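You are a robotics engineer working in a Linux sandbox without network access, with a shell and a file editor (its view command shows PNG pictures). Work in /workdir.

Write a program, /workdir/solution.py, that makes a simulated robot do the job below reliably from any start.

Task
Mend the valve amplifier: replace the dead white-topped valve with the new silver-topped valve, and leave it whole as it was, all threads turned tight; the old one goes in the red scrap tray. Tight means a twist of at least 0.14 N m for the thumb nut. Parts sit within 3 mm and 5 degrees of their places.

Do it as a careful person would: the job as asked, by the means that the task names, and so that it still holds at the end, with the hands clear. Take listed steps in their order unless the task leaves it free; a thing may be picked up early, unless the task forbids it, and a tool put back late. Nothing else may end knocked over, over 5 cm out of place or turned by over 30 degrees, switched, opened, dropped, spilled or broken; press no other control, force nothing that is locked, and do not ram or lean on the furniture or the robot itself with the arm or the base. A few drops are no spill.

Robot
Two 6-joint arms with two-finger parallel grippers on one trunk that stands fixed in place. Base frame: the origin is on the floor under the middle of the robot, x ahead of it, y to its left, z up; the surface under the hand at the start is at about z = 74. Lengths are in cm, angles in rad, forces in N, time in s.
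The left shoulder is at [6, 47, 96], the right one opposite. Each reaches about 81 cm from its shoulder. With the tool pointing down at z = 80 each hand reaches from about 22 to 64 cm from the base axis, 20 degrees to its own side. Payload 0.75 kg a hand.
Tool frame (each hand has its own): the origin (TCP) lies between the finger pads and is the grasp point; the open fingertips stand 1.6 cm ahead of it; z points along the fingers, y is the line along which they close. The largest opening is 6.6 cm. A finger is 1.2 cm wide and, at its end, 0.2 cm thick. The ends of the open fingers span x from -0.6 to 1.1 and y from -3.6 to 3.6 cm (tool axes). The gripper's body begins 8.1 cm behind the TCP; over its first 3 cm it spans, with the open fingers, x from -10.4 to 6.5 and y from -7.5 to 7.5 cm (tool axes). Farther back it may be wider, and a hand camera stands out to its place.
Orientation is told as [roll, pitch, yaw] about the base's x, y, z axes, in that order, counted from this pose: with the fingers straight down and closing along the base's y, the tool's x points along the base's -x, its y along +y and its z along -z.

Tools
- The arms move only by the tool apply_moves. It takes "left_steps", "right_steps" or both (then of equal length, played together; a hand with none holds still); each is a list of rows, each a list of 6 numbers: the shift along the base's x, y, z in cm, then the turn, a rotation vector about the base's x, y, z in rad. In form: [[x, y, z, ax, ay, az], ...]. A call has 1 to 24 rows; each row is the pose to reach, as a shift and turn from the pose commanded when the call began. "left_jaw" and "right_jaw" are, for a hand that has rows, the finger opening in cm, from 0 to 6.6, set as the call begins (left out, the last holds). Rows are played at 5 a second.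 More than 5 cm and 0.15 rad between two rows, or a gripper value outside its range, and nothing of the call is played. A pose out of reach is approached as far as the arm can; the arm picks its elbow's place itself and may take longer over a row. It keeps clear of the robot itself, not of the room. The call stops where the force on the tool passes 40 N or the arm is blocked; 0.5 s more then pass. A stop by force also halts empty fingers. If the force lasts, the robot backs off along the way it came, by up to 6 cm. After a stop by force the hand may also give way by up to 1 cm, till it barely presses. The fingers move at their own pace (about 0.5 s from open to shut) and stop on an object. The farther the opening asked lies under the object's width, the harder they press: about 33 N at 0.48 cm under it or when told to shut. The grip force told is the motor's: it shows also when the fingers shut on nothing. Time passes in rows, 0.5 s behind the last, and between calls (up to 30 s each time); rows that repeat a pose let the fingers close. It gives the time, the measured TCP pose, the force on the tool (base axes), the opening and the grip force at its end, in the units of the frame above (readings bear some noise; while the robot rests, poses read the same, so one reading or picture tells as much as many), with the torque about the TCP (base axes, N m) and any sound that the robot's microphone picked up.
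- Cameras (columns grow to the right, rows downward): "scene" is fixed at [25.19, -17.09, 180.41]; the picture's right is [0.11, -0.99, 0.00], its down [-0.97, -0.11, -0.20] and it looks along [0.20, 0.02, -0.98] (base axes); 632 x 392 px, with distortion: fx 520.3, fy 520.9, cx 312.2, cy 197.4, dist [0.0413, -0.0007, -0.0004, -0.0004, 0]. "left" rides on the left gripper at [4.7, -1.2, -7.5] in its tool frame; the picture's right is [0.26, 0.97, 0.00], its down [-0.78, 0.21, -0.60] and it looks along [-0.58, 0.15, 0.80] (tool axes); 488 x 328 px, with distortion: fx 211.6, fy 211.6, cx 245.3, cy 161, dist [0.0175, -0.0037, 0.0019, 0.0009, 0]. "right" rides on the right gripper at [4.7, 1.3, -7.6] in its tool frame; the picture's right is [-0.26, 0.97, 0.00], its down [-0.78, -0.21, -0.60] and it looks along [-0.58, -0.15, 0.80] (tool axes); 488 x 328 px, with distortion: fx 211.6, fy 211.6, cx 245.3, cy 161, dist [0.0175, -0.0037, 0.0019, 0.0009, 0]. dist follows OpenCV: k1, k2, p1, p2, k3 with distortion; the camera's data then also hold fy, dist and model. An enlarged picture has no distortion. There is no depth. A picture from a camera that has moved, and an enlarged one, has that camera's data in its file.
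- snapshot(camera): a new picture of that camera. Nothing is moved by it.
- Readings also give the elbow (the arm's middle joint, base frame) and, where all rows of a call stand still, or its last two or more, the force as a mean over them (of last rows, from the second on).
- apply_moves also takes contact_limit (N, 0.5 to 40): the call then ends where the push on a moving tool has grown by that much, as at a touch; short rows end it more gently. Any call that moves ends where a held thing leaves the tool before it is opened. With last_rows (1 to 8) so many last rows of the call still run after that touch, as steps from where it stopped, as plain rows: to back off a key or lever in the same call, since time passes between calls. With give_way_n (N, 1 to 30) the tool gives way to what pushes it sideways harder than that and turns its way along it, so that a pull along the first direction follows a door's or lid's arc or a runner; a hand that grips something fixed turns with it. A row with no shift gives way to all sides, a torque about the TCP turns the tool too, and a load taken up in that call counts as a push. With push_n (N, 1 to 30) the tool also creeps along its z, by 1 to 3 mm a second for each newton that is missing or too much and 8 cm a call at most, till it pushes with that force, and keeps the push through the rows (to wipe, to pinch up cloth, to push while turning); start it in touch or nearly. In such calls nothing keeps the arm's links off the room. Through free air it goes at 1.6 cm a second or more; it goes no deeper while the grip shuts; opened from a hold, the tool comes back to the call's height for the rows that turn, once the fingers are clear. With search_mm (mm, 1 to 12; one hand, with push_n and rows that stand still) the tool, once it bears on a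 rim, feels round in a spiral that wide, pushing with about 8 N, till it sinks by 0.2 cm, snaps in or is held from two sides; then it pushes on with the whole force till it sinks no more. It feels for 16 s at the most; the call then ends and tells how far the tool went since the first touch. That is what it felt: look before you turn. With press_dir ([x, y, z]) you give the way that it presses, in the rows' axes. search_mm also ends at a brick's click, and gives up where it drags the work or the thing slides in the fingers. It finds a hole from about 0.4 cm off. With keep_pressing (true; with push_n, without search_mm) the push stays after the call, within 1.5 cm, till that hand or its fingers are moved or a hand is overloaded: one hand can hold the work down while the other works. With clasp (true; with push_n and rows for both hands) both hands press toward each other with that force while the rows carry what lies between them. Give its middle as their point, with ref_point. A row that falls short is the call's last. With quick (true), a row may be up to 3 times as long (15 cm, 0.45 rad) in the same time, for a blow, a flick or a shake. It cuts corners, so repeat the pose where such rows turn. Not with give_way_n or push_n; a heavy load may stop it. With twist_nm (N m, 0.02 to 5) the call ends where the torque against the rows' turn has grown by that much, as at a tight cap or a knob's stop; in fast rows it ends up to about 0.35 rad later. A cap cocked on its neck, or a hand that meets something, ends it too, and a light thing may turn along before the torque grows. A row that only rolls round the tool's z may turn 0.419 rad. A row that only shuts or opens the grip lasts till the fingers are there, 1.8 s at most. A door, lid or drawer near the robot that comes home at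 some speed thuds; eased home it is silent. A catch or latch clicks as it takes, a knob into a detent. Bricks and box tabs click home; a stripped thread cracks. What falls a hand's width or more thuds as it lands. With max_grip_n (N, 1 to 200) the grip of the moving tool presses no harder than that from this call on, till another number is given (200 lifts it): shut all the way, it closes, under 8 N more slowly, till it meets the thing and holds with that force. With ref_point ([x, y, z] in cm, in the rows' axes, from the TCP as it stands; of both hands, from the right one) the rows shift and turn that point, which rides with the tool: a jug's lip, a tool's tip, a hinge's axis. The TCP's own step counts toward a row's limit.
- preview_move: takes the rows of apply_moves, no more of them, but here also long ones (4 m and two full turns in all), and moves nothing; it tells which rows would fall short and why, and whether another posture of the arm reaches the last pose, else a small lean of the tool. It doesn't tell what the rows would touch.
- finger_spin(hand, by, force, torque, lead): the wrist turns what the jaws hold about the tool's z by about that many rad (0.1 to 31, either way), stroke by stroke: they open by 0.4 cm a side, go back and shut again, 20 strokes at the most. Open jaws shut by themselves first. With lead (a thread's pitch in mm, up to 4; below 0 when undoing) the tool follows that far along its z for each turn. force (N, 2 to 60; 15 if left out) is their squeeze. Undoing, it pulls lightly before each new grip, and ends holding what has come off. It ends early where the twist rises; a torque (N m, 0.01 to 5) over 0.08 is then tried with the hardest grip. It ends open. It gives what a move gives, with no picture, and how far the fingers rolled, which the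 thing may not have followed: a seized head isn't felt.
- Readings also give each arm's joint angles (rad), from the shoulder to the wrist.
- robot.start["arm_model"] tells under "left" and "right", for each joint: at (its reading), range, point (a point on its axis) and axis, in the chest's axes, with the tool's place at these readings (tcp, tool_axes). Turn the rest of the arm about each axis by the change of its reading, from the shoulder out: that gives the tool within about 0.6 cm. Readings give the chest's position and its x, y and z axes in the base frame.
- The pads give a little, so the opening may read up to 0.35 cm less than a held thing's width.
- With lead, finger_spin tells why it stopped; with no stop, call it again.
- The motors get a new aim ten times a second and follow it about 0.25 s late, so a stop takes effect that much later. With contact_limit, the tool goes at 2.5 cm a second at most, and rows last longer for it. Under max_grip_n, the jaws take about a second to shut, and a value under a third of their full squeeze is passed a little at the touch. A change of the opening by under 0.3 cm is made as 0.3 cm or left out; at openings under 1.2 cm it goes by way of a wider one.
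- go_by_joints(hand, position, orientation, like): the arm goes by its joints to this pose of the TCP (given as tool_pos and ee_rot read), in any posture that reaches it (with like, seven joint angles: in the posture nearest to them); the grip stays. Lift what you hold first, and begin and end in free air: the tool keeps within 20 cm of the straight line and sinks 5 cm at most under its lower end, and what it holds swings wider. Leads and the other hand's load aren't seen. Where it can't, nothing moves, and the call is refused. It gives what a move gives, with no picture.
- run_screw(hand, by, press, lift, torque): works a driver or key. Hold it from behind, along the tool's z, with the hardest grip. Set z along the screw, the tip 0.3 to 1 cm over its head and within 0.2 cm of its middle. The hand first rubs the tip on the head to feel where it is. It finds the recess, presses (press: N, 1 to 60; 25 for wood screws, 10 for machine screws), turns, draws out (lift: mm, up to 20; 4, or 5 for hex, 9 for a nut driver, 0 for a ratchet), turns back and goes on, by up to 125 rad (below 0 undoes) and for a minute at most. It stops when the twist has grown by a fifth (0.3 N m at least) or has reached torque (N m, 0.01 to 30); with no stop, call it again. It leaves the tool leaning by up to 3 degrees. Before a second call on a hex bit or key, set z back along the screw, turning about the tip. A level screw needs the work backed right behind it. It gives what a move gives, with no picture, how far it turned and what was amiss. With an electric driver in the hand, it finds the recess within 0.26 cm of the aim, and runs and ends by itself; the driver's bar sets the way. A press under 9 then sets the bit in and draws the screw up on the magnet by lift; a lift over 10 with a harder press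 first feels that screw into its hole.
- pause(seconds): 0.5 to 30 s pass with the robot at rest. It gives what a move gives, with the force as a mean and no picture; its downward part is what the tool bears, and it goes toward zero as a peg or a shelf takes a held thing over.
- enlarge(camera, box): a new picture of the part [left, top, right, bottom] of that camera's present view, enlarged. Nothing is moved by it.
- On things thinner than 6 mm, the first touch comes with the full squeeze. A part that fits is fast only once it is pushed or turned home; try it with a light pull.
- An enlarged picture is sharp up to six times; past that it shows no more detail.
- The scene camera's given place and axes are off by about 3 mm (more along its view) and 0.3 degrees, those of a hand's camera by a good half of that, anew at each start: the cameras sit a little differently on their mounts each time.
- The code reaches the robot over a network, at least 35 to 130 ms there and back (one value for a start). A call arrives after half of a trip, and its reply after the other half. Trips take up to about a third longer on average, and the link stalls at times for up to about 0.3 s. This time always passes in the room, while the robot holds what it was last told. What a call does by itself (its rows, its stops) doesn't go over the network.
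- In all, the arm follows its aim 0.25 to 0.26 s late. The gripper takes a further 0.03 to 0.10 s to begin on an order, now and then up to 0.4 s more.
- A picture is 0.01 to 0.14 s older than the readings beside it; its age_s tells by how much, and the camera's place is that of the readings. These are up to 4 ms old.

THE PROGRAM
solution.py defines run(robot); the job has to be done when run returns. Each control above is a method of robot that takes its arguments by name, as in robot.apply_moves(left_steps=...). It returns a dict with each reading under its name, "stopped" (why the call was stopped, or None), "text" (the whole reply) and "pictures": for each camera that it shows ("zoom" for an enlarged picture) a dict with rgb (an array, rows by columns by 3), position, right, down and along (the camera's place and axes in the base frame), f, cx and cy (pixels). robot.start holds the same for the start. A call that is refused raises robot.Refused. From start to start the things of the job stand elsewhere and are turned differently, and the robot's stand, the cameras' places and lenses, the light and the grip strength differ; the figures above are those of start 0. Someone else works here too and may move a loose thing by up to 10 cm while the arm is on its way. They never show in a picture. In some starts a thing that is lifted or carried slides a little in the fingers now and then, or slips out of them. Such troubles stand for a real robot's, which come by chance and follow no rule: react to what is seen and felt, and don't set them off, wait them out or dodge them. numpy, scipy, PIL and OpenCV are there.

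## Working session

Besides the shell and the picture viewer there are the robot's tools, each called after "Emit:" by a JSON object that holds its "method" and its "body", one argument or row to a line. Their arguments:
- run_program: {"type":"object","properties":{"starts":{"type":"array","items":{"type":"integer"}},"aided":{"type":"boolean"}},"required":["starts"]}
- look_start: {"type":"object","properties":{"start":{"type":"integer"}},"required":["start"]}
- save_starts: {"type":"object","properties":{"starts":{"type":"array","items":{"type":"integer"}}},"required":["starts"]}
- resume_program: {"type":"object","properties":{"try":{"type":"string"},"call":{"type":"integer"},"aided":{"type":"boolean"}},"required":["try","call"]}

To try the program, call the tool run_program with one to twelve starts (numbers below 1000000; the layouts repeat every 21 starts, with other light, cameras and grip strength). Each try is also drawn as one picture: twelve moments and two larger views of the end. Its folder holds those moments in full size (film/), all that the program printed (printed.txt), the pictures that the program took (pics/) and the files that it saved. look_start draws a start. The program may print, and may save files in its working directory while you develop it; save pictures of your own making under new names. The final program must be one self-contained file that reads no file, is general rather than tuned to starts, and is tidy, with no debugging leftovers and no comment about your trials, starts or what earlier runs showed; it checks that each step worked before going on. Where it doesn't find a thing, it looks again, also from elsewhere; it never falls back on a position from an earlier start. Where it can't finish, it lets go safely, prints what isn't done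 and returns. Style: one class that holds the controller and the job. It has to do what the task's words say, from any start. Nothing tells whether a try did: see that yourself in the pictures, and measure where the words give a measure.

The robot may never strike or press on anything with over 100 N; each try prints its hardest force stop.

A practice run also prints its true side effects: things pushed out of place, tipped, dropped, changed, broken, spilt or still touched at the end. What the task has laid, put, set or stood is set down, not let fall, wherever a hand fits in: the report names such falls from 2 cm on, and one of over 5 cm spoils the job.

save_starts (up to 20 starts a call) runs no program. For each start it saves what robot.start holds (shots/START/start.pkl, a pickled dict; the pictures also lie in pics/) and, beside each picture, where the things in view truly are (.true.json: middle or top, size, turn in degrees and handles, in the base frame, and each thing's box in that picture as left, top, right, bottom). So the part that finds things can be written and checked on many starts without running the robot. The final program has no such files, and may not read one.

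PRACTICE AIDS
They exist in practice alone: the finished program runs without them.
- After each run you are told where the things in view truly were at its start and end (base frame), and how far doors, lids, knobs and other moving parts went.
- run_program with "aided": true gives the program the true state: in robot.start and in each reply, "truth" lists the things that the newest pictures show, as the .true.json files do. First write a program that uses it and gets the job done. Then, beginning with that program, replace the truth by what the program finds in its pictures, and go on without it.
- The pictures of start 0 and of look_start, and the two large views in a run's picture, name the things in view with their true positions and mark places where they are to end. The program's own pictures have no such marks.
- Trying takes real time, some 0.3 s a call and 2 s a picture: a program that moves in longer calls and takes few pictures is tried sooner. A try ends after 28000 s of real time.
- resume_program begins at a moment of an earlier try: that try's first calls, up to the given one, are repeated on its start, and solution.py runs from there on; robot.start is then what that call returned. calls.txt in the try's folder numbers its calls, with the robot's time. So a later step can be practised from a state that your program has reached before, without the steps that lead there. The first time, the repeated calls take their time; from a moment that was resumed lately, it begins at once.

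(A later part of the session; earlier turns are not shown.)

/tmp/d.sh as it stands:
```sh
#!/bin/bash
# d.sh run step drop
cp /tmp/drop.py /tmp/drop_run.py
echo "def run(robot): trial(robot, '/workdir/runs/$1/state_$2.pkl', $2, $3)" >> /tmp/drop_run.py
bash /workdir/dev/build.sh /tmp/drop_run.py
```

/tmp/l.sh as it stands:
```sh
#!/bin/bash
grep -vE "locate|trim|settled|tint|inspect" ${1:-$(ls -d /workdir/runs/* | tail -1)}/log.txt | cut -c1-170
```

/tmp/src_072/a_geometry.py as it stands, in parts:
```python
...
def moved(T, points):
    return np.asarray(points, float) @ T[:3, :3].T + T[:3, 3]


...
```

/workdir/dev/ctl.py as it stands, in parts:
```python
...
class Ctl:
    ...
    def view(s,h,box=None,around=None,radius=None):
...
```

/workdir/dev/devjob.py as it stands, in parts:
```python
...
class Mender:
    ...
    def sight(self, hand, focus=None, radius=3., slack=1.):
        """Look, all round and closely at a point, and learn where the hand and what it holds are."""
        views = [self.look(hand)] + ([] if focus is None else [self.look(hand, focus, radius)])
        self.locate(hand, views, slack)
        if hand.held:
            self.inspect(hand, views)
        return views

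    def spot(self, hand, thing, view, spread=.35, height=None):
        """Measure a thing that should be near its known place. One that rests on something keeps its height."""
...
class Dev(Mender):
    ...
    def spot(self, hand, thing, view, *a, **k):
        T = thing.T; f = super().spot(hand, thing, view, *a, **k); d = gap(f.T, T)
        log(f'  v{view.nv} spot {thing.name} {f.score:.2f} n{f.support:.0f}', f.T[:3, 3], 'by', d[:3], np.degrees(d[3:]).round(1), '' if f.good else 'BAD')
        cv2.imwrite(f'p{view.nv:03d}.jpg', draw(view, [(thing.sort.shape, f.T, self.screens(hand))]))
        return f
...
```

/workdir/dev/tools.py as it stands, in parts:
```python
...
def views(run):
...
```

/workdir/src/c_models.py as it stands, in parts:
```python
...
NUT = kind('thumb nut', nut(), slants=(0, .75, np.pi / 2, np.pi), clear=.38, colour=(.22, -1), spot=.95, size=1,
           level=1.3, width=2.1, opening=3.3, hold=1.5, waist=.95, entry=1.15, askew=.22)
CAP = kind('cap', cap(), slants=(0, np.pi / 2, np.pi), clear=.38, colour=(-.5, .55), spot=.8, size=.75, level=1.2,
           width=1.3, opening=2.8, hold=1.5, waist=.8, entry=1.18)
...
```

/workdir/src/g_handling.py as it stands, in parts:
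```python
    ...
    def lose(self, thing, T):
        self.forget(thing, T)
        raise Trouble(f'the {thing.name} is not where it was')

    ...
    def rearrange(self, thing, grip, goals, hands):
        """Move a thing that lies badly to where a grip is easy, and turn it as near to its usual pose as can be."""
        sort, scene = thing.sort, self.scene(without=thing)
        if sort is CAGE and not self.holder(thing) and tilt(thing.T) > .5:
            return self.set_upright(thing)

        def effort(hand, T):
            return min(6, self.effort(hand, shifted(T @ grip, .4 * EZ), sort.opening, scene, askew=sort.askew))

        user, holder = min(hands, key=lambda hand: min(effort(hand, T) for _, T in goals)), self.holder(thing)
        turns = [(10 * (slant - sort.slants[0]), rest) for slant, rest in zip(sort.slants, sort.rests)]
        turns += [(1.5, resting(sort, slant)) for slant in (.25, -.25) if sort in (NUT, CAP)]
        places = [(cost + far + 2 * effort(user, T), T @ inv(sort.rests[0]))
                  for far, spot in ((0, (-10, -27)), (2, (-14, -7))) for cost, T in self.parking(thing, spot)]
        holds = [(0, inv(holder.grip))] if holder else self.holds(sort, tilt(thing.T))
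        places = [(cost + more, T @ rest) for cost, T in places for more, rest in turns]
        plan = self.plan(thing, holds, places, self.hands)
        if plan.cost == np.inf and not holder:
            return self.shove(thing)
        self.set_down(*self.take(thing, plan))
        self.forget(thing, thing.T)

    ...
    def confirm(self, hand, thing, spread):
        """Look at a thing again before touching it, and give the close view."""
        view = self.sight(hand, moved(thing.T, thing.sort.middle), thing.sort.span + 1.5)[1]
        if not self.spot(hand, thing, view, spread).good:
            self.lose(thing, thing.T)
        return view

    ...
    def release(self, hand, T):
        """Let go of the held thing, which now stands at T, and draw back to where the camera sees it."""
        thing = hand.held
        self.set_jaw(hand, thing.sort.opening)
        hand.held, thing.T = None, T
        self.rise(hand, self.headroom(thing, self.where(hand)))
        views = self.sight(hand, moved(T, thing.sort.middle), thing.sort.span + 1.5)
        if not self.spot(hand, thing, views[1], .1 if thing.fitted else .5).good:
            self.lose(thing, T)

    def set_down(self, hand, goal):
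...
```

```bash
cd /workdir && cat src/h_job.py && cat /tmp/drop.py && cat dev/build.sh
```

```text
    # ----------------------------------------------------------------------------------------------- job

    def survey(self):
        """Calibrate the cameras and find the amplifier, the block, the new valve and the tray."""
        for hand in self.left, self.right:
            self.stand_by(hand)
            self.calibrate(hand)
        self.find_amplifier(self.right)
        for name in 'block', 'new valve', 'tray':
            self.recall(self.things[name])

    def stand_valve(self):
        """Pick the new valve up slantwise and stand it in the block, where it can be taken from above."""
        valve, block = self.things['new valve'], self.things['block']
        grips = [(3 * (slant - .95), grip_pose(VALVE.waist, 0, -slant) @ pose(-.2 * EZ)) for slant in (.95, 1.1)]
        grips += self.grips(VALVE) if self.by_top(valve) else []
        goals = [(0, block.T @ pose(BLOCK_Z * EZ) @ turned(yaw)) for yaw in headings(24)]
        hand, seat = self.fetch(valve, grips, goals, [self.right], easy=3)
        seat = self.engage(hand, seat)
        self.push_home(hand, seat, 2)
        self.release(hand, seat)

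    def nut_grip(self, nut):
        """The grip on a nut on its stud: the lower the nut, the higher, to stay off the cage."""
        return grip_pose(NUT.hold + (NUT_Z + LEAD * THREAD - nut.T[2, 3]) / 2, 0) @ TIPS

    def park(self, name, spot):
        """Take a part off the amplifier and stand it on the table."""
        thing = self.things[name]
        self.recall(thing)
        if thing.T is None or thing.T[2, 3] > 2.4:
            self.set_down(*self.fetch(thing, self.grips(thing.sort), self.parking(thing, spot)))

    def wound(self, hand, T, grip, angle):
        """A round part's pose, turned so that the last joint reads an angle in a grip on it."""
        return T @ turned(hand.side * (self.solve(hand, T @ grip)[5] - angle))

    def stroke(self, hand, angle):
        """Turn the last joint to an angle while the others rest."""
        rest = self.eased(hand)
        self.play(hand, [rest, rest + ROLL * (angle - rest[5])])

    def spin(self, hand, nut, way):
        """Give a nut a full stroke: way is 1 to tighten and -1 to undo."""
        self.pinch(hand, nut)
        self.stroke(hand, way * hand.side * STROKE)
        nut.screwed += 2 * way * STROKE
        nut.T = shifted(nut.seat, LEAD * np.clip(THREAD - nut.screwed, 0, THREAD) * EZ)

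    def centre(self, hand, nut, above, within):
        grip = self.nut_grip(nut)
        nut.T = self.wound(hand, nut.T, grip, self.joints(hand)[5])
        self.trim(hand, nut.T @ grip, moved(inv(grip), NUT.middle), above=above, within=within)

    def regrip(self, hand, nut, angle):
        """Open the fingers and turn them back to an angle, keeping them round a nut and above the cage."""
        self.set_jaw(hand, NUT.opening)
        self.centre(hand, nut, .18, .02)
        self.stroke(hand, angle)
        self.centre(hand, nut, 0, .008)

    def reach_nut(self, nut, way):
        """Put a hand round a nut on its stud, wound up for a stroke."""
        grip = self.nut_grip(nut)
        hand = self.use(min(self.hands, key=lambda hand: 3 * (hand is self.left) + self.effort(
            hand, self.wound(hand, nut.T, grip, 0) @ grip, NUT.opening, self.scene(without=nut), NUT.entry, NUT.askew)))
        nut.T = self.wound(hand, nut.T, grip, -way * hand.side * STROKE)
        self.approach(hand, nut, grip)
        return hand

    def undo(self, name, spot):
        """Spin a thumb nut off its stud and stand it on the table."""
        nut = self.things[name]
        self.recall(nut)
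        if nut.fitted:
            hand = self.reach_nut(nut, -1)
            for _ in range(12):
                self.spin(hand, nut, -1)
                if nut.screwed < -STROKE and self.comes_off(hand, nut):
                    break
                self.regrip(hand, nut, hand.side * STROKE)
            else:
                raise Trouble(f'the {name} does not come off')
        self.park(name, spot)

    def comes_off(self, hand, nut):
        """Pull lightly at a nut in the fingers, and keep it if it follows."""
        grip = self.nut_grip(nut)
        seat = nut.T = self.wound(hand, nut.T, grip, self.joints(hand)[5])
        self.grasp(hand, nut, grip)
        for _ in range(2):
            self.rise(hand, 1.2, .3)
        nut.fitted = self.height_over(hand, seat) < .5
        if nut.fitted:
            hand.held, nut.T = None, seat
        return not nut.fitted

    def do_up(self, name):
        """Start a thumb nut on its stud, spin it down tight, and tighten it once more from a fresh grip."""
        nut = self.things[name]
        self.recall(nut)
        if nut.fitted:
            hand = self.reach_nut(nut, 1)
        else:
            hand, _ = self.fetch(nut, self.grips(NUT), [(0, nut.seat @ turned(yaw)) for yaw in headings(8)])
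            self.engage(hand, self.wound(hand, nut.seat, inv(hand.grip), -hand.side * STROKE))
            hand.held, nut.fitted, nut.screwed, nut.T = None, True, 0, shifted(nut.seat, LEAD * THREAD * EZ)
            self.roll(hand, hand.side * STROKE - hand.command[5])
            nut.screwed = 2 * STROKE
            self.regrip(hand, nut, -hand.side * STROKE)
        tight = 0
        for _ in range(11):
            if nut.screwed + 3 * STROKE < THREAD:
                self.spin(hand, nut, 1)
            else:
                tight += self.tighten(hand, nut, tight)
            if tight == 2:
                self.set_jaw(hand, NUT.opening)
                return self.rise(hand, 4)
            self.regrip(hand, nut, -hand.side * STROKE)
        raise Trouble(f'the {name} does not get tight')

    def tighten(self, hand, nut, seated):
        """Turn a nut on in small steps, for a stroke at the most, and tell whether it has got tight.

        The twist as read includes the wrist's friction. Weak fingers slip before it is well over the least,
        and then creep off the nut.
        """
        twists = [0] * 7
        self.pinch(hand, nut)
        while hand.side * hand.command[5] < STROKE - .25 and self.width(hand) > NUT.width - .13:
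            self.roll(hand, hand.side * (.09 if seated or max(twists[-2:]) > .11 else .25))
            twists.append(self.twist(hand))
            if np.mean(twists[-2:]) > TIGHT + .13 or np.mean(twists[-7:]) > TIGHT + .02:
                return True
        return False

    def find_dead(self):
        """Tell the dead valve by its white top; a silver top mirrors the room and is mostly dark."""
        hand, valves = self.use(self.right), [self.things[side + ' valve'] for side in ('right', 'left')]
        for yaw in np.pi / 2, -np.pi / 2, 0:
            self.travel(hand, grip_pose(18, yaw, -.2), jaw=6.6)
            view = self.sight(hand)[0]
            tops = [moved(valve.T, square(.5, .1) + 7 * EZ) for valve in valves]
            if in_sight(view, np.vstack(tops), self.screens(hand)).all():
                light = [np.percentile(colours(view, top).sum(1), 30) for top in tops]
                if max(light) > 1.5 * min(light):
                    self.dead = valves[int(np.argmax(light))]
                    self.things['new valve'].seat = self.dead.seat
                    return
        raise Trouble('the dead valve cannot be told from the good one')

    def hand_over(self, valve):
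        """Pull a valve from its socket with the right hand, and pass it to the left one."""
        right, left = self.hands
        middle = pose(moved(inv(self.bench()), [34, 2, 92]))
        goals = [(skew, middle @ turned(-1.6 - skew) @ VALVE.rests[0] @ turned(roll))
                 for skew in (0, .4) for roll in headings(8)]
        _, goal = self.fetch(valve, self.grips(VALVE), goals, [right])
        self.travel(right, goal @ inv(right.grip))
        self.sight(right)
        T, grip = self.where(right) @ right.grip, grip_pose(1.2, 0, -1.8)
        valve.T, valve.unrest = T @ turned(np.arctan2(-T[2, 1], -T[2, 0])), .4
        self.approach(left, valve, grip, .6)
        self.grasp(left, valve, grip)
        self.set_jaw(right, 5)
        right.held = None
        self.glide(right, self.where(right) @ pose(-7 * EZ), 1.5)
        self.stand_by(right)

    def scrap(self, may_wait):
        """Lay the dead valve in the tray, which only the left hand reaches.

        If it has fallen among the parts on the table, it may wait there till they are back in their places.
        """
        valve, tray, holds = self.dead, self.things['tray'], self.holds(VALVE, np.pi / 2)
        lying = [pose(.75 * EZ) @ turned(yaw) @ pose(-1.85 * EX) @ VALVE.rests[0] for yaw in (np.pi / 2, -np.pi / 2)]
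        self.recall(tray)
        self.recall(valve)
        if valve.T is not None:
            x, y, z = np.abs(moved(inv(tray.T) @ valve.T, VALVE.middle))
            if z < 3 and (may_wait or x < 4 and y < 6):
                return
        if valve.fitted or self.by_top(valve):
            self.hand_over(valve)
        self.fetch(valve, holds, [(0, tray.T @ T) for T in lying], [self.left])
        self.travel(self.left, pose(tray.T[:3, 3] + 16 * EZ) @ grip_pose(0, -np.pi / 2))
        self.forget(tray, tray.T)
        self.recall(tray)
        self.set_down(*self.fetch(valve, holds, [(0, tray.T @ T) for T in lying], [self.left]))

    def refit(self, name, force):
        """Take a part from the table and push it home on its seat, a long one the way round that it was."""
        thing = self.things[name]
        yaws = (0, np.pi) if thing.sort.folds else headings(8)
        goals = [(yaw * thing.sort.folds, thing.seat @ turned(yaw)) for yaw in yaws]
        hand, seat = self.fetch(thing, self.grips(thing.sort), goals)
        seat = self.engage(hand, seat, feel=thing.sort is VALVE)
        self.push_home(hand, seat, force)
        thing.fitted = True
        self.release(hand, seat)

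    def plug_in(self):
        """Plug the new valve in, after standing it up again if it has fallen."""
        valve = self.things['new valve']
        self.recall(valve)
        if not self.by_top(valve) if valve.T is None else tilt(valve.T) > .5:
            self.stand_valve()
        self.refit(valve.name, 20)

    def steps(self):
        return [('find the things', self.survey),
                ('stand the new valve up', self.stand_valve),
                ('undo the right nut', self.undo, 'right nut', (-11, -21)),
                ('undo the left nut', self.undo, 'left nut', (-11, -15.5)),
                ('lift the cage off', self.park, 'cage', (-17, 2)),
                ('pull the right cap', self.park, 'right cap', (-16, -14.5)),
                ('pull the left cap', self.park, 'left cap', (-16, -19.5)),
                ('lift the retainer off', self.park, 'retainer', (-8, -33)),
                ('find the dead valve', self.find_dead),
                ('take the dead valve out', self.scrap, True),
                ('plug the new valve in', self.plug_in),
                ('put the retainer back', self.refit, 'retainer', 4),
                ('push the left cap on', self.refit, 'left cap', 20),
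                ('push the right cap on', self.refit, 'right cap', 20),
                ('put the cage back', self.refit, 'cage', 4),
                ('tighten the right nut', self.do_up, 'right nut'),
                ('tighten the left nut', self.do_up, 'left nut'),
                ('put the dead valve in the tray', self.scrap, False)]

    def recover(self):
        """After a trouble, note what has left the fingers, and get the hands off the work."""
        self.cov[42:, 42:] += np.diag([.4, .4, 0, .015]) ** 2
        for hand in self.hands:
            hand.balked.append(self.where(hand))
            if hand.held and abs(self.width(hand) - hand.held.sort.width) > .5:
                hand.held.last, hand.held.fitted, hand.held = self.where(hand)[:3, 3], False, None
            with suppress(Trouble, self.robot.Refused):
                if not hand.held and self.width(hand) < 6:
                    self.set_jaw(hand, min(6.6, self.width(hand) + 1.2))
                if hand.adrift:
                    self.anchor(hand)
                if self.where(hand)[2, 3] < 18:
                    self.rise(hand, 3)

    def put_away(self, hand):
        """Set down what a hand holds. A valve held from above cannot be laid, and goes where it came from."""
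        thing = hand.held
        if thing and not self.by_top(thing):
            self.rearrange(thing, inv(hand.grip), [(0, pose())], [hand])
        elif thing is self.things['new valve']:
            self.stand_valve()
        elif thing:
            self.refit(thing.name, 20)

    def attempt(self, step, *arguments):
        """Do a step. After a trouble take it up again from where things then are, now and then with a new grip."""
        for tries in range(1, 11):
            try:
                for hand in self.hands if tries % 4 == 0 else ():
                    self.put_away(hand)
                step(*arguments)
                return True
            except (Trouble, self.robot.Refused) as trouble:
                print(f'Trouble: {trouble}.')
                self.recover()
        return False

    def withdraw(self, hand):
        self.put_away(hand)
        self.stand_by(hand)

    def mend(self):
        steps = self.steps()
        while steps and self.attempt(*steps[0][1:]):
            steps.pop(0)
        for hand in self.hands:
            self.attempt(self.withdraw, hand)
        print('Not done: ' + ', '.join(step[0] for step in steps) + '.' if steps else 'The amplifier is mended.')


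def run(robot):
    Mender(robot).mend()

class Dropper(Dev):
    drop = None
    def follow(self, hand, path, jaw=None):
        if self.drop is not None and hand.held and hand.held.name == 'cage' and sys._getframe(1).f_code.co_name == 'travel':
            xs = np.array([(self.where(hand, q) @ hand.grip)[0, 3] for q in path])
            k = int(np.argmax((xs - self.drop) * (xs[-1] - xs[0]) > 0))
            f = (self.drop - xs[k - 1]) / (xs[k] - xs[k - 1]); q = path[k - 1] + f * (path[k] - path[k - 1])
            Dev.follow(self, hand, list(path[:k]) + [q])
            self.say('DROP at', (self.where(hand) @ hand.grip)[:3, 3]); self.drop = None
            Dev.follow(self, hand, [q + .3 * (path[k] - path[k - 1])] * 3, jaw=6.6)
            self.look(hand); self.tell()
            raise Trouble('dropped')
        Dev.follow(self, hand, path, jaw)
    def tell(self):
        self.say('TRUE', [(np.array(t['centre']) - self.bench()[:3, 3], t['yaw'], t.get('tilt'), t.get('foot_top_z')) for t in self.robot.truth or [] if 'cage' in t['name']])
    def set_upright(self, cage):
        self.say('set upright', moved(cage.T, CAGE.middle), cage.T[:3, 2]); self.tell(); t = time.process_time()
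        super().set_upright(cage); self.look(self.right); self.tell(); self.say(f'cpu {time.process_time() - t:.0f}')
    def find_top(self, cage):
        super().find_top(cage); self.say('top toward', cage.T[:3, 2]); self.tell()
_colours = colours
def colours(view, points):
    c = _colours(view, points)
    if sys._getframe(1).f_code.co_name == 'find_top':
        l = c.sum(1); log(f'  v{view.nv} face n{len(l)} mean {l.mean():.0f} mod {np.median(np.abs(l[2:] - l[:-2])) / l.mean():.3f}')
    return c
def trial(robot, state, first, drop):
    m = Dropper.resume(Logged(robot), state); m.drop = drop; m.nv = 500
    m.go(first, first + 1)
    m.look(m.right); m.tell()
#!/bin/bash
# build.sh [experiment file]: dev solution = sources + harness + experiment
cd /workdir; cat src/[a-h]_*.py > dev/job.py; cat dev/job.py dev/harness.py > dev/devjob.py
if [ -n "$1" ]; then cat dev/devjob.py $1 > solution.py; python3 -m py_compile solution.py; fi
```

```bash
cd /workdir && cat src/c_models.py src/f_sensing.py
```

```text
# ------------------------------------------------------------------------------------------------ models
# The bench frame lies on the table under the middle of the cage, with y along the cage and the knobs
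# toward -x. A part's own frame lies in the middle of the face that it is seated on.

NUT_Y, CAP_Y, VALVE_Y = 7.8, 5.6, 2.4
DECK_Z, SOCKET_Z, RETAINER_Z, CAP_Z, NUT_Z, BLOCK_Z = 3.8, 4.2, 11.02, 11.32, 13.5, 2.26
PINS = circle(8, span=(-np.pi / 8, 15 * np.pi / 8)) * .87


def chassis():
    pieces = (box([-4.02, -13, 0], [9.52, 13, DECK_Z], .32)
              + marks(line([-4.03, -12.5, 3.685], [-4.03, 12.5, 3.685], -EX, -EX))
              + box([5.24, 3.4, DECK_Z], [7.76, 11, 9.49]) + solid([4.2, 4.3, DECK_Z], [9.1, 10.2, 9])
              + box([5.24, -11.19, DECK_Z], [7.76, -5.22, 8.3]) + solid([4.2, -10.8, DECK_Z], [9.1, -5.9, 7.8])
              + rod([6.81, -.79, DECK_Z], 1.26, 4.76, rounding=.05, top=24))
    for y in (1.8, 6.2):
        pieces += rod([-4.02, y, 2.54], .84, 1.13, -EX, .08, False, top=20)
    for side in (1, -1):
        pieces += marks(line([-4.03, side * 12.82, .7], [-4.03, side * 12.82, 3.1], -EX, -EX))
        for y, radius, shoulder, pin, tip in ((CAP_Y, .45, RETAINER_Z, .23, 12.5), (NUT_Y, .4, 13.3, .25, 14.65)):
            pieces += rod([0, side * y, DECK_Z], radius, shoulder - DECK_Z, top=14, step=.5)
            pieces += rod([0, side * y, shoulder], pin, tip - shoulder - .15, step=.2)
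            pieces += marks(ring([0, side * y, tip], .14, 10, flat=True))
        socket = np.array([0, side * VALVE_Y, SOCKET_Z])
        pieces += rod(socket - .4 * EZ, 1.67, .4, rounding=.05, top=32, step=0)
        pieces += marks(ring(socket, .4, 16, flat=True), *[ring(socket + pin, .15, 6, flat=True) for pin in PINS])
    return pieces


def retainer():
    (edges, planes), = box([-1.8, -6.6, 0], [1.8, 6.6, .3], corner=1, bottom=True, upright=False, step=.2)
    corners = [ring([x, y, z], 1, 6, face, crease=False, span=(k * np.pi / 2, (k + 1) * np.pi / 2))
               for k, (x, y) in enumerate([(.8, 5.6), (-.8, 5.6), (-.8, -5.6), (.8, -5.6)])
               for z, face in ((.3, EZ), (0, -EZ))]
    holes = [ring([0, side * y, .3], radius, count, flat=True)
             for y, radius, count in ((VALVE_Y, 1.03, 24), (CAP_Y, .3, 12)) for side in (1, -1)]
    return [(np.vstack([edges] + corners + holes), planes)]


def valve():
    return (rod([0, 0, 0], 1.48, 2, rounding=.03, top=32, bottom=32, step=.2) + rod([0, 0, 2], 1.41, 3.7, step=.3)
            + ball([0, 0, 5.77], 1.41, 48) + rod([0, 0, 5.7], .8, 1.1, step=0)
            + rod([0, 0, 0], .39, 1.4, -EZ, .15, False, top=12))


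def tray():
    rim = marks(line([4.5, -5.7, 2.8], [4.5, 5.7, 2.8], EZ, EZ), line([-3.7, 6.5, 2.8], [3.7, 6.5, 2.8], EZ, EZ))
    half = rim + solid([4.2, -6.4, 0], [4.4, 6.4, 2.7]) + solid([-4.4, 6.2, 0], [4.4, 6.4, 2.7])
    return half + placed(half, turned(np.pi)) + solid([-4.2, -6.2, 0], [4.2, 6.2, .38])


def nut():
    hub = marks(*[ring([0, 0, z], radius, count, -EZ) for z, radius, count in ((0, .68, 20), (.42, 1.07, 32))],
                ring([0, 0, 0], .27, 16, -EZ, flat=True), ring([0, 0, 1.46], .27, 16, flat=True))
    return rod([0, 0, .42], 1.07, 1.04, rounding=.05, top=32, step=.15) + rod([0, 0, 0], .68, .42, step=.15) + hub


def cap():
    return (rod([0, 0, 0], .75, 1.53, crease=False, top=24, bottom=24, step=.12)
            + marks(ring([0, 0, 1.68], .6, 20), ring([0, 0, 0], .28, 16, -EZ, flat=True)))


def resting(sort, slant):
    """A thing's pose on the table when its z axis slants so far toward x, with its spot over the origin."""
    T = pose(R=rot(slant * EY)) @ pose(-sort.spot * EZ)
    return shifted(T, -moved(T, sort.shape.edges[:, :3])[:, 2].min() * EZ)


def kind(name, pieces, **traits):
    """A sort of thing. Its traits:
    clear: the share of its outline that shows even in a poor picture; folds: its symmetry about z, 0 if round;
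    slants: the angles of its z axis in which it can rest, the usual one first;
    colour: its chroma, or None if it is just dark; spot, size: where on its axis, and how widely, that shows;
    level: how high over the table that is when it rests;
    width, opening: how wide it is in the fingers, and how far they open for it;
    hold, waist: how high the fingers take it from above and from the side;
    entry, started, guided: how high over its seat it meets its guide, is surely on it, and is clear of it;
    mouth: its point that meets the guide; askew: how far the tool may lean from its grip.
    """
    body, entry = shape(pieces), traits.get('entry', 0)
    points = np.c_[body.edges[::3, :3], np.abs(body.edges[::3, 12])]
    middle = (points[:, :3].min(0) + points[:, :3].max(0)) / 2
    sort = Record(**{'clear': .48, 'folds': 0, 'slants': (0,), 'spot': 0, 'started': entry - .28, 'guided': entry,
                     'mouth': np.zeros(3), 'askew': .02, **traits}, name=name, shape=body, points=points,
                  middle=middle, span=(norm(points[:, :3] - middle, axis=1) + points[:, 3]).max())
    sort.rests = [resting(sort, slant) if slant else pose() for slant in sort.slants]
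    return sort


CHASSIS = chassis()
NUT = kind('thumb nut', nut(), slants=(0, .75, np.pi / 2, np.pi), clear=.38, colour=(.22, -1), spot=.95, size=1,
           level=1.3, width=2.1, opening=3.3, hold=1.5, waist=.95, entry=1.15, askew=.22)
CAP = kind('cap', cap(), slants=(0, np.pi / 2, np.pi), clear=.38, colour=(-.5, .55), spot=.8, size=.75, level=1.2,
           width=1.3, opening=2.8, hold=1.5, waist=.8, entry=1.18)
CAGE = kind('cage', box([-2.8, -9, 0], [2.8, 9, 9.7], corner=.37, bottom=True)
            + marks(*[ring([0, y, 9.7], .31, 12, flat=True) for y in (NUT_Y, -NUT_Y)]), slants=(0, np.pi / 2),
            clear=.55, folds=2, colour=None, spot=4.85, size=3, level=8, width=5.55, opening=6.6, hold=7.4, entry=1.35,
            guided=10.85, mouth=9.5 * EZ)
RETAINER = kind('retainer', retainer(), folds=2, colour=(.8, -.15), size=2, level=.3, width=3.5, opening=4.8, hold=1,
                entry=1.48)
VALVE = kind('valve', valve(), slants=(np.pi / 2,), clear=.35, colour=(.25, -.04), spot=1, size=1.3, level=1.7,
             width=2.8, opening=4.3, hold=4.5, waist=3.3, entry=1.4, started=.92, mouth=-1.4 * EZ)
BLOCK = kind('wooden block', box([-2.38, -2.38, .63], [2.38, 2.38, BLOCK_Z], corner=.22, crease=True)
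             + box([-2.39, -3.79, 0], [2.39, 3.79, .63], .05, bottom=True, upright=False)
             + marks(ring([0, 0, BLOCK_Z], 1.1, 32, flat=True)), folds=2, colour=(.38, -.5), size=2.4, level=2)
TRAY = kind('scrap tray', tray(), folds=2, colour=(1.1, 0), size=4, level=2)
AMPLIFIER = kind('amplifier', CHASSIS + placed(CAGE.shape.pieces, pose(DECK_Z * EZ)), folds=1, colour=None, size=3,
                 level=12)

# -------------------------------------------------------------------------------------------------- arms
# Poses of an arm are counted from its shoulder; side is 1 for the right arm and -1 for the left one.

SHOULDER, UPPER_ARM, FOREARM, WRIST = np.array([6., -47, 0]), np.array([5.955, 0, 30]), 30., 19.98
LOWEST = np.array([-2.9, -1.7, .6, -2.95, .3, -2.95])
HIGHEST = np.array([2.9, 1.15, 2.6, 2.95, 2.12, 2.95])
PAD, TIPS = .6 * EZ, pose(-.12 * EX)
HAND_BOXES = (([-3, -7.5, -11.3], [3, 7.5, -8.1]), ([-3, -3, -23], [3, 3, -12]),
              ([-11.3, -2.4, -15.5], [-5.5, 2.4, -10]), ([4.3, -2.6, -9.6], [6.5, 2.6, -7.4]))
HAND_BODY = np.vstack([skin(*corners) for corners in HAND_BOXES])


def forward(q, side):
    """The tool's pose, and a point and the direction of each joint's axis."""
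    T, points, axes = pose(), [], []
    links = (0 * EZ, 0 * EZ, UPPER_ARM, FOREARM * EZ, 0 * EZ, 0 * EZ)
    for link, axis, angle in zip(links, (side * EZ, EY, EY, side * EZ, EY, side * EZ), q):
        T = T @ pose(link, rot(axis * angle))
        points.append(T[:3, 3])
        axes.append(T[:3, :3] @ axis)
    return T @ pose(WRIST * EZ), np.array(points), np.array(axes)


def jacobian(q, side, point):
    """How a point of the tool shifts and turns with each joint."""
    T, points, axes = forward(q, side)
    return np.c_[np.cross(axes, moved(T, point) - points), axes].T


def inverse(T, side, straightest):
    """Joint angles for a pose. Where the elbow would be too straight, the tool leans about its pads."""
    pad, R, hand, upper = moved(T, PAD), T[:3, :3], WRIST + PAD[2], norm(UPPER_ARM)
    kink = np.arctan2(UPPER_ARM[0], UPPER_ARM[2])
    reach = upper ** 2 + FOREARM ** 2 + 2 * upper * FOREARM * np.cos(straightest - kink)
    allowed = np.arccos(np.clip((pad @ pad + hand ** 2 - reach) / (2 * hand * norm(pad)), -1, 1))
    R = rot(unit(np.cross(R[:, 2], pad)) * max(0, np.arccos(R[:, 2] @ unit(pad)) - allowed)) @ R
    wrist = pad - hand * R[:, 2]
    heading = np.arctan2(wrist[1], wrist[0])
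    elbow = kink + np.arccos(np.clip((wrist @ wrist - upper ** 2 - FOREARM ** 2) / (2 * upper * FOREARM), -1, 1))
    arm = UPPER_ARM + FOREARM * rot(elbow * EY)[:, 2]
    pitch = np.arctan2(norm(wrist[:2]), wrist[2]) - np.arctan2(arm[0], arm[2])
    M = (rot(heading * EZ) @ rot((pitch + elbow) * EY)).T @ R
    return np.array([side * heading, pitch, elbow, side * np.arctan2(M[1, 2], M[0, 2]),
                     np.arccos(np.clip(M[2, 2], -1, 1)), side * np.arctan2(M[2, 1], -M[2, 0])])


def within_range(q, slack=0.):
    return bool(np.all((np.array(q) > LOWEST - slack) & (np.array(q) < HIGHEST + slack)))


def burden(q, side):
    """How hard the hand's weight turns each joint, about 1 at most."""
    return -jacobian(q, side, -8 * EZ)[2] / [1, 50, 30, 12, 12, np.inf]


def lag(q, side, way):
    """How far past q a joint has to be aimed, for weight and friction, if it arrives going a given way."""
    load = burden(q, side)
    friction = np.array([.0025, .004, .003, .0025, .004, .003]) + np.abs(load) * [0, .0125, .003, .001, .001, 0]
    return way * friction - load * [0, .02, .009, .002, .002, 0]


def finger_edges(width):
    ends = (([-.05, -.007, 1.672], [.7, -.007, 1.66]), ([-.207, .007, 1.527], [-1.462, .355, -2]),
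            ([.829, .329, 1.55], [1.316, 1.308, -.8]))
    return shape(marks(*[line(*(np.array(pair) + width / 2 * EY) * [1, side, 1], EX - EZ, EX - EZ, step=.1)
                         for pair in ends for side in (1, -1)]))


def finger_solids(width):
    tip = [*product((-.24, .93), (-.08, .35), [1.76]), *product((-2.8, 2.4), (.42, 3.4), [-5.5])]
    root = [(x, y, z) for x, z in ((2.1, -3.3), (2.95, -4.3), (3.2, -6.8), (-2.8, -6.8), (-2.8, -5.5))
            for y in (.17, 3.4)]
    return [hull((np.array(corners) + width / 2 * EY) * [1, side, 1])[0] for corners in (tip, root) for side in (1, -1)]


@lru_cache(maxsize=16)
def hand_points(width):
    """Points on the hand, each with the room that it needs."""
    tip = np.array(list(product((-.16, .35, .85), (0, .27), [1.68], [0])))
    root = np.array(list(product((-2.7, 0, 2.9), (.4, 3.3), [-5.5], [.7])))
    finger = np.linspace(tip, root, 10).reshape(-1, 4) + [0, width / 2, 0, 0]
    return np.vstack([finger, finger * [1, -1, 1, 1], np.c_[HAND_BODY, np.full(len(HAND_BODY), 1.2)]])


def lacking(T, width):
    """How far the tool has to be raised from T for its fingers to be above the table."""
    return max(0, -moved(T, hand_points(width)[:, :3])[:, 2].min())


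def grip_pose(height, yaw, lean=0.):
    """The tool with its pads on the z axis, leaning about the line that they close along."""
    return pose(height * EZ, rot(yaw * EZ) @ DOWN @ rot(lean * EY)) @ pose(-PAD)


    # -------------------------------------------------------------------------------------------- seeing

    def look(self, hand, focus=None, radius=None):
        """A view from a hand's camera: all of it, or enlarged to a ball round a point."""
        T, corners = self.where(hand) @ hand.mount, np.r_[0, 0, hand.size]
        if focus is not None:
            ahead = moved(inv(T), focus)
            half = np.clip(radius * hand.f / max(ahead[2], 1) / hand.size[1], 1 / 12, 1 / 2) * hand.size
            middle = np.clip(project(hand, ahead), half, hand.size - half)
            corners = np.r_[middle - half, middle + half]
        reply = self.robot.enlarge(camera=hand.name, box=[round(corner) for corner in corners])
        return make_view(reply['pictures']['zoom'], T, hand.cast)

    def screens(self, hand, held=True):
        """What of the robot, and of its load, may hide things from a hand's camera."""
        T = self.where(hand)
        screens = [(shape(finger_solids(self.width(hand))), T), (shape(self.other_hand(hand)), pose())]
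        return screens + [(hand.held.sort.shape, T @ hand.grip)] if held and hand.held else screens

    def calibrate(self, hand):
        """Find where the camera sits on the hand, from the fingers in its picture."""
        T = self.where(hand)
        view = self.look(hand, moved(T, EZ), 3.5)
        cov = np.diag([.17, .17, .17, .002, .002, .002]) ** 2
        found = match(finger_edges(self.width(hand)), T, cov, view, about=hand.mount[:3, 3])
        if found.score > .5:
            hand.mount = inv(found.T) @ view.T
        return found

    def locate(self, hand, views, slack=1.):
        """Learn where a hand is from how the amplifier and the block show in its views."""
        believed, origin = self.where(hand), np.zeros(3)

        def apparent(state):
            return offset(believed @ inv(self.where(hand, state=state)), pose(), origin)

        self.cov[42:, 42:] += np.diag([.01, .01, 0, .0007]) ** 2
        H = np.array([apparent(self.state + 1e-4 * change) / 1e-4 for change in np.eye(46)]).T
        S = H @ self.cov @ H.T + np.diag([.03, .03, .03, .001, .001, .001]) ** 2
        pieces, screens = list(CHASSIS), self.screens(hand)
        for thing in self.things.values():
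            if thing.T is not None and (thing.fitted or thing.sort is BLOCK):
                pieces += placed(thing.sort.shape.pieces, thing.T)
            elif thing.T is not None:
                screens.append((thing.sort.shape, thing.T))
        body = shape(pieces)
        found = match(body, pose(), S * slack ** 2, views[0], screens)
        if len(views) > 1:
            found = fit(body, pose(), 4 * S * slack ** 2, views, screens, start=found.T)
        found.good = found.score > .4 + 4 / max(found.support, 1)
        if found.good:
            gain = self.cov @ H.T @ np.linalg.inv(S)
            after = np.linalg.inv(np.linalg.inv(found.cov) + np.linalg.inv(S) * (1 - .25 / slack ** 2))
            self.cov = self.cov - gain @ (S - after) @ gain.T
            for _ in range(3):
                remaining = self.where(hand) @ inv(believed) @ found.T
                self.state = self.state + gain @ offset(remaining, pose(), origin)
        for view in views:
            view.T = self.where(hand) @ hand.mount
        return found

    def inspect(self, hand, views):
        """Measure how the held part sits in the fingers: about as it was taken, unless it has clearly slid."""
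        sort, T, fingers = hand.held.sort, self.where(hand), self.screens(hand, held=False)
        pad, fits = moved(inv(hand.taken), PAD), []
        for shifts, pitch in ([.12, .025, .08], .015), ([.5, .025, .9], .12):
            cov = doubt(hand.taken, shifts, [.005, pitch, .005])
            found = match(sort.shape, T @ hand.taken, cov, views[-1], fingers, pad, tries=600)
            fits.append(fit(sort.shape, T @ hand.taken, 4 * cov, views, fingers, pad, (3, 3), found.T))
        slid = fits[1].score > fits[0].score + .07
        found = fits[int(slid)]
        found.good = found.score > .35
        if found.good:
            hand.grip = inv(T) @ found.T
            hand.taken = hand.grip if slid else hand.taken
        return found

    def sight(self, hand, focus=None, radius=3., slack=1.):
        """Look, all round and closely at a point, and learn where the hand and what it holds are."""
        views = [self.look(hand)] + ([] if focus is None else [self.look(hand, focus, radius)])
        self.locate(hand, views, slack)
        if hand.held:
            self.inspect(hand, views)
        return views

    def spot(self, hand, thing, view, spread=.35, height=None):
        """Measure a thing that should be near its known place. One that rests on something keeps its height."""
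        sort, screens = thing.sort, self.screens(hand) + [(self.scene(without=thing), pose())]
        height = thing.unrest if height is None else height
        swing = .001 if is_round(sort, thing.T) else spread / min(6, 2 * sort.span)
        cov = doubt(thing.T, [spread, spread, height], [height / 10, height / 10, swing])
        found = match(sort.shape, thing.T, cov, view, screens, sort.middle, tries=600)
        good = found.score > .85 * sort.clear
        if good and sort.span > 3 and not (thing.fitted or is_round(sort, thing.T)):
            found = match_along(sort, found, cov, view, screens)
        found.good = good
        if good and not thing.fitted:
            step = np.r_[moved(found.T, sort.middle) - moved(thing.T, sort.middle), gap(found.T, thing.T)[3:]]
            axes = np.kron(np.eye(2), thing.T[:3, :3].T)
            thing.T = nudged(thing.T, axes @ (step * [1, 1, 0, 0, 0, 1]), sort.middle) if height < .1 else found.T
        return found

    def seek(self, hand, thing, view, centre, radius):
        """Look closely at the patches of a thing's colour that a view shows within a square, and within reach.

        A thing that has been lost may lie on top of another, or lean on it.
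        """
        sort, screens = thing.sort, self.screens(hand) + [(self.scene(without=thing), pose())]
        floor = self.scene(without=thing, small=False) if radius < 20 else shape([])
        spots, best = patches(sort, view, screens, centre, radius, floor), sort.clear
        ahead = moved(self.bench(), spots)[:, 0]
        for patch in spots[(ahead > NEAR_X - 6) & (ahead < FAR_X + 3)][:4]:
            close = self.look(hand, patch, 1.7 * sort.span + 1)
            found = recognise(sort, close, screens, patch)
            if found.support > 30:
                score, T, unrest = found.score, settled(found.T, sort, found.rest, patch[2] - sort.level), .04
                if thing.last is not None and sort.span > 3:
                    cov = doubt(T, [.8, .8, 1.2], [.15, .15, .1])
                    free = match(sort.shape, T, cov, close, screens, sort.middle, tries=4000)
                    if free.score > score + .08:
                        score, T, unrest = free.score, free.T, .4
                face = moved(T @ inv(found.rest), square(.5 * sort.size, .1 * sort.size) + sort.level * EZ)
                coloured = tint(close, face[in_sight(close, face, screens)], sort.colour).sum() / len(face)
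                if score > best and coloured > .2:
                    best, thing.T, thing.unrest = score, T, unrest
            if best > sort.clear + .15:
                break
        return thing.T is not None

    def seek_seated(self, hand, thing):
        """See whether a thing that was lost over a seat has dropped back onto it."""
        sort, block = thing.sort, self.things['block']
        seats = [thing.seat] + [block.T @ pose(BLOCK_Z * EZ)] * (sort is VALVE) if block.T is not None else [thing.seat]
        for seat in seats:
            if seat is not None and thing.last is not None and norm(thing.last[:2] - seat[:2, 3]) < 4:
                thing.T = shifted(seat, .4 * sort.entry * EZ)
                found = self.spot(hand, thing, self.look(hand, moved(seat, sort.middle), sort.span + 2), .15, .5)
                if found.score > sort.clear and found.support > 25 and norm((found.T - seat)[:2, 3]) < 1:
                    thing.T, thing.fitted = shifted(seat, (found.T - seat)[2, 3] * EZ), seat is thing.seat
                    return True
                thing.T = None
        return False

    def lookouts(self, hand):
        """Poses from which a hand's camera sees the table in front of the robot."""
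        return [self.in_front(x, -y * hand.side, 108, 0, lean)
                for x, y, lean in ((33, 14, .12), (33, 14, -.15), (35, 36, -.15), (35, 36, .15))]

    def find_amplifier(self, hand):
        for k in range(len(self.lookouts(hand))):
            self.travel(hand, self.lookouts(hand)[k], jaw=6.6)
            view, screens = self.look(hand), self.screens(hand)
            bench = self.bench()
            for patch in patches(AMPLIFIER, view, screens, view.T[:2, 3] + [20, 0], 36)[:3]:
                found, kept = recognise(AMPLIFIER, view, screens, patch, slack=7), (self.state.copy(), self.cov.copy())
                if found.score > .4 and found.support > 50:
                    T = bench @ found.T
                    self.state[42:] = T[0, 3], T[1, 3], 0, np.arctan2(T[1, 0], T[0, 0])
                    self.cov[42:, 42:] = np.diag([3, 3, .5, .1]) ** 2
                    if self.locate(hand, [self.look(hand)]).score > .62:
                        return
                    self.state, self.cov = kept
        raise Trouble('the amplifier was not found')

    def recall(self, thing):
        """Look for a thing if it is missing, first with the hand on the side where it was."""
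        if thing.T is None and not self.holder(thing):
            leftward = thing.sort is TRAY if thing.last is None else moved(self.bench(), thing.last)[1] > 5
            if not any(self.find(self.use(hand), thing) for hand in self.hands[::-1 if leftward else 1]):
                raise Trouble(f'the {thing.name} was not found')

    def find(self, hand, thing):
        """Look for a thing: round where it was last, then from one lookout after another."""
        middle = moved(inv(self.bench()), [42, -20 * hand.side, 74])
        places = [(lookout, middle, 30) for lookout in self.lookouts(hand)]
        if thing.last is not None:
            x, y, _ = moved(self.bench(), thing.last)
            above = [self.in_front(np.clip(x, 30, 50), y, 98, yaw) for yaw in (0, 2, -2)]
            places = [(T, thing.last, 16) for T in above if within_range(self.solve(hand, T))] + places
        for lookout, centre, radius in [(None, *places[0][1:])] + places:
            with suppress(Trouble):
                if lookout is not None:
                    self.travel(hand, lookout, jaw=6.6)
                view = self.sight(hand)[0]
                if self.seek_seated(hand, thing) or self.seek(hand, thing, view, centre, radius):
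                    return True
        return False
```

```bash
cd /workdir && python3 - <<'E'
import re
p='src/g_handling.py'; s=open(p).read()
s=s.replace("for slant in (.25, -.25) if sort in (NUT, CAP)]","for slant in (.25, -.25) if sort is NUT or sort is CAP]")
s=s.replace("""        views = self.sight(hand, moved(T, thing.sort.middle), thing.sort.span + 1.5)
        if not self.spot(hand, thing, views[1], .1 if thing.fitted else .5).good:
            self.lose(thing, T)
""","""        self.confirm(hand, thing, .1 if thing.fitted else .5)
""")
s=s.replace('''"""Look at a thing again before touching it, and give the close view."""''','''"""See that a thing is at its place, and give the close view."""''')
open(p,'w').write(s)
E
awk 'length>120 {print FILENAME": "FNR}' src/*.py; bash /tmp/d.sh 057_start164 14 -4.5; ls runs | tail -12; grep -n "Record" src/a_geometry.py
```

```text
src/g_handling.py: 260
072_start220
072_start221
073_start216
074_start216
075_start216
076_start216
077_start216
078_start216
079_start216
080_start216
081_start216
082_start164
13:from types import SimpleNamespace as Record
```

Emit:
{"method": "resume_program", "body": {
  "try": "057_start164",
  "call": 484,
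  "aided": true
}}

```text
start 164: the program ran to its end; ended at 754 s after 108 calls; force stops 0; side effects: none; picture: runs/083_start164/film.png
truly, at the start (base frame, cm): valve cage middle [45.7, -15.0, 82.6], turned -90.0 degrees; silver-topped valve middle [45.7, -12.6, 81.1], turned -90.0 degrees; silver-topped valve middle [54.9, -38.3, 75.5], turned 155.0 degrees; thumb nut middle [45.7, -7.2, 88.2], turned -90.0 degrees; thumb nut middle [45.7, -22.8, 88.2], turned -90.0 degrees; dead white-topped valve middle [45.7, -17.4, 81.1], turned -90.0 degrees; amp scrap top [46.0, 8.2, 74.4], turned -90.0 degrees; red scrap tray middle [46.0, 8.2, 75.4], turned -90.0 degrees; amplifier chassis middle [47.9, -15.0, 81.3], turned -90.0 degrees
truly, at the end (base frame, cm): valve cage middle [45.6, -15.0, 82.6], turned -90.0 degrees; silver-topped valve middle [45.7, -12.6, 81.1], turned -90.0 degrees; thumb nut middle [34.3, -30.6, 74.7], turned 173.0 degrees; thumb nut middle [34.2, -36.0, 74.7], turned -171.0 degrees; dead white-topped valve middle [45.5, 8.0, 75.9], turned 179.0 degrees; amp scrap top [46.0, 8.2, 74.4], turned -90.0 degrees; amplifier chassis middle [47.9, -15.0, 81.3], turned -90.0 degrees; red scrap tray middle [46.0, 8.2, 75.4], turned -90.0 degrees; amplifier leaflet middle [71.8, -2.6, 87.3], turned -75.0 degrees; pickup cover middle [51.5, 41.5, 74.9], turned -90.0 degrees; cream coil middle [47.5, 54.0, 74.6], turned -86.0 degrees; black coil middle [54.0, 54.0, 74.6], turned -93.0 degrees
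Trouble: dropped.
```

```bash
bash /tmp/l.sh
```

```text
[632s c484] ==== 14 put the cage back
[632s c484] plan cage 0.15 0.1s right [ 0.95  0.44  1.82  0.06  0.93 -0.61] -> [0.  0.  3.8] [ 0.65  0.68  1.24  0.06  1.27 -0.9 ]
  v501 spot cage 0.77 n122 [-17.09   1.78   0.03] by [0.01 0.01 0.03] [-0.  0. -0.] 
[642s c493] grasp cage 5.56 [1.  2.6 0.5]
[647s c496] DROP at [-4.64  0.06 14.98]
     heard: thud call 13
[649s c498] TRUE [(array([-14.28,   1.58,   2.91]), -111.0, 90, [74.0, 79.6])]
[649s c498] RECOVER <run_path>.Trouble: dropped
  v504 spot cage 0.30 n102 [0.19 0.01 3.76] by [ 0.19  0.01 -0.58] [ 2.3  0.4 -1.1] BAD
  v505 recognise cage 0.79 [-18.49   2.94   3.02] [ 0.93 -0.37  0.  ] n63 1.3s
[649s c501] plan cage inf 0.0s
[649s c501] set upright [-13.98   1.16   2.8 ] [ 0.93 -0.37  0.  ]
[649s c501] TRUE [(array([-14.37,   1.85,   2.91]), -111.0, 90, [74.0, 79.6])]
  v507 spot cage 0.80 n175 [-18.38   2.97   2.86] by [0.11 0.03 0.06] [ 0.1 -0.   0.2] 
  v507 face n65 mean 122 mod 0.459
[654s c504] top toward [-0.93  0.36 -0.  ]
[654s c504] TRUE [(array([-14.34,   1.69,   2.92]), -111.0, 90, [74.0, 79.6])]
  v509 spot cage 0.67 n162 [-9.31 -0.59  2.86] by [ 0.04 -0.02  0.06] [-0.   0.1  0.3] 
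  v511 spot cage 0.71 n197 [-9.32 -0.52  2.79] by [-0.02  0.07 -0.01] [ 0.2 -0.2 -0.3] 
[710s c554] TRUE [(array([-18.02,   8.72,   5.08]), -110.0, 0, [74.0, 83.8])]
[710s c554] cpu 7
  v514 recognise cage 0.74 [-17.63   8.33   0.05] [ 0. -0.  1.] n125 1.1s
[714s c557] plan cage 0.11 0.0s right [ 1.03  0.58  1.57  0.06  1.05 -0.17] -> [0.  0.  3.8] [ 0.65  0.68  1.23  0.06  1.28 -0.9 ]
  v516 spot cage 0.79 n124 [-17.5    8.26   0.06] by [ 0.13 -0.06  0.06] [-0.   0.   0.2] 
[727s c566] grasp cage 5.56 [1.1 1.5 0.6]
[742s c582] height cage seen 0.42 joints [-0.14  0.01  0.44] force [-2.4 -1.5  1.7]
[747s c586] height cage seen -0.04 joints [0.02 0.09 0.06] force [-0.2 -0.1 10.5]
[749s c587] release cage off [0.04 0.17 0.07] force [3.6 4.  0.6]
  v524 spot cage 0.77 n119 [-0.01  0.04  3.79] by [-0.01  0.04 -0.01] [ 0.   0.  -0.1] 
[752s c591] CHECKPOINT 15
[752s c592] TRUE [(array([-0.34,  0.31,  8.75]), -90.0, 0, [77.7, 87.5])]
```

```bash
cd /workdir && bash /tmp/d.sh 057_start164 14 -3
```

```text
(no output)
```

Emit:
{"method": "resume_program", "body": {
  "try": "057_start164",
  "call": 484,
  "aided": true
}}

```text
start 164: the program ran to its end; ended at 794 s after 119 calls; force stops 0; side effects: none; picture: runs/084_start164/film.png
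truly, at the start (base frame, cm): valve cage middle [45.7, -15.0, 82.6], turned -90.0 degrees; silver-topped valve middle [45.7, -12.6, 81.1], turned -90.0 degrees; silver-topped valve middle [54.9, -38.3, 75.5], turned 155.0 degrees; thumb nut middle [45.7, -7.2, 88.2], turned -90.0 degrees; thumb nut middle [45.7, -22.8, 88.2], turned -90.0 degrees; dead white-topped valve middle [45.7, -17.4, 81.1], turned -90.0 degrees; amp scrap top [46.0, 8.2, 74.4], turned -90.0 degrees; red scrap tray middle [46.0, 8.2, 75.4], turned -90.0 degrees; amplifier chassis middle [47.9, -15.0, 81.3], turned -90.0 degrees
truly, at the end (base frame, cm): valve retainer middle [45.7, -15.0, 85.1], turned -90.0 degrees; valve cage middle [36.8, -12.1, 78.7], turned -93.0 degrees; silver-topped valve middle [45.7, -12.6, 81.1], turned -90.0 degrees; silver-topped valve middle [45.7, -17.4, 81.1], turned -1.0 degrees; push-on cap middle [45.7, -9.4, 86.1], turned -90.0 degrees; push-on cap middle [45.7, -20.6, 86.1], turned -89.0 degrees; thumb nut middle [34.3, -30.6, 74.7], turned 173.0 degrees; thumb nut middle [34.2, -36.0, 74.7], turned -171.0 degrees; dead white-topped valve middle [45.5, 8.0, 75.9], turned 179.0 degrees; amp scrap top [46.0, 8.2, 74.4], turned -90.0 degrees; amplifier chassis middle [47.9, -15.0, 81.3], turned -90.0 degrees; red scrap tray middle [46.0, 8.2, 75.4], turned -90.0 degrees; amplifier leaflet middle [71.8, -2.6, 87.3], turned -75.0 degrees; pickup cover middle [51.5, 41.5, 74.9], turned -90.0 degrees; cream coil middle [47.5, 54.0, 74.6], turned -86.0 degrees; black coil middle [54.0, 54.0, 74.6], turned -93.0 degrees
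Trouble: dropped.
Trouble: the cage is not where it was.
Trouble: the cage is not where it was.
Trouble: the cage is not where it was.
Trouble: the cage is not where it was.
Trouble: the cage is not where it was.
Trouble: the cage is not where it was.
Trouble: the cage is not where it was.
Trouble: the cage is not where it was.
Trouble: the cage is not where it was.
```

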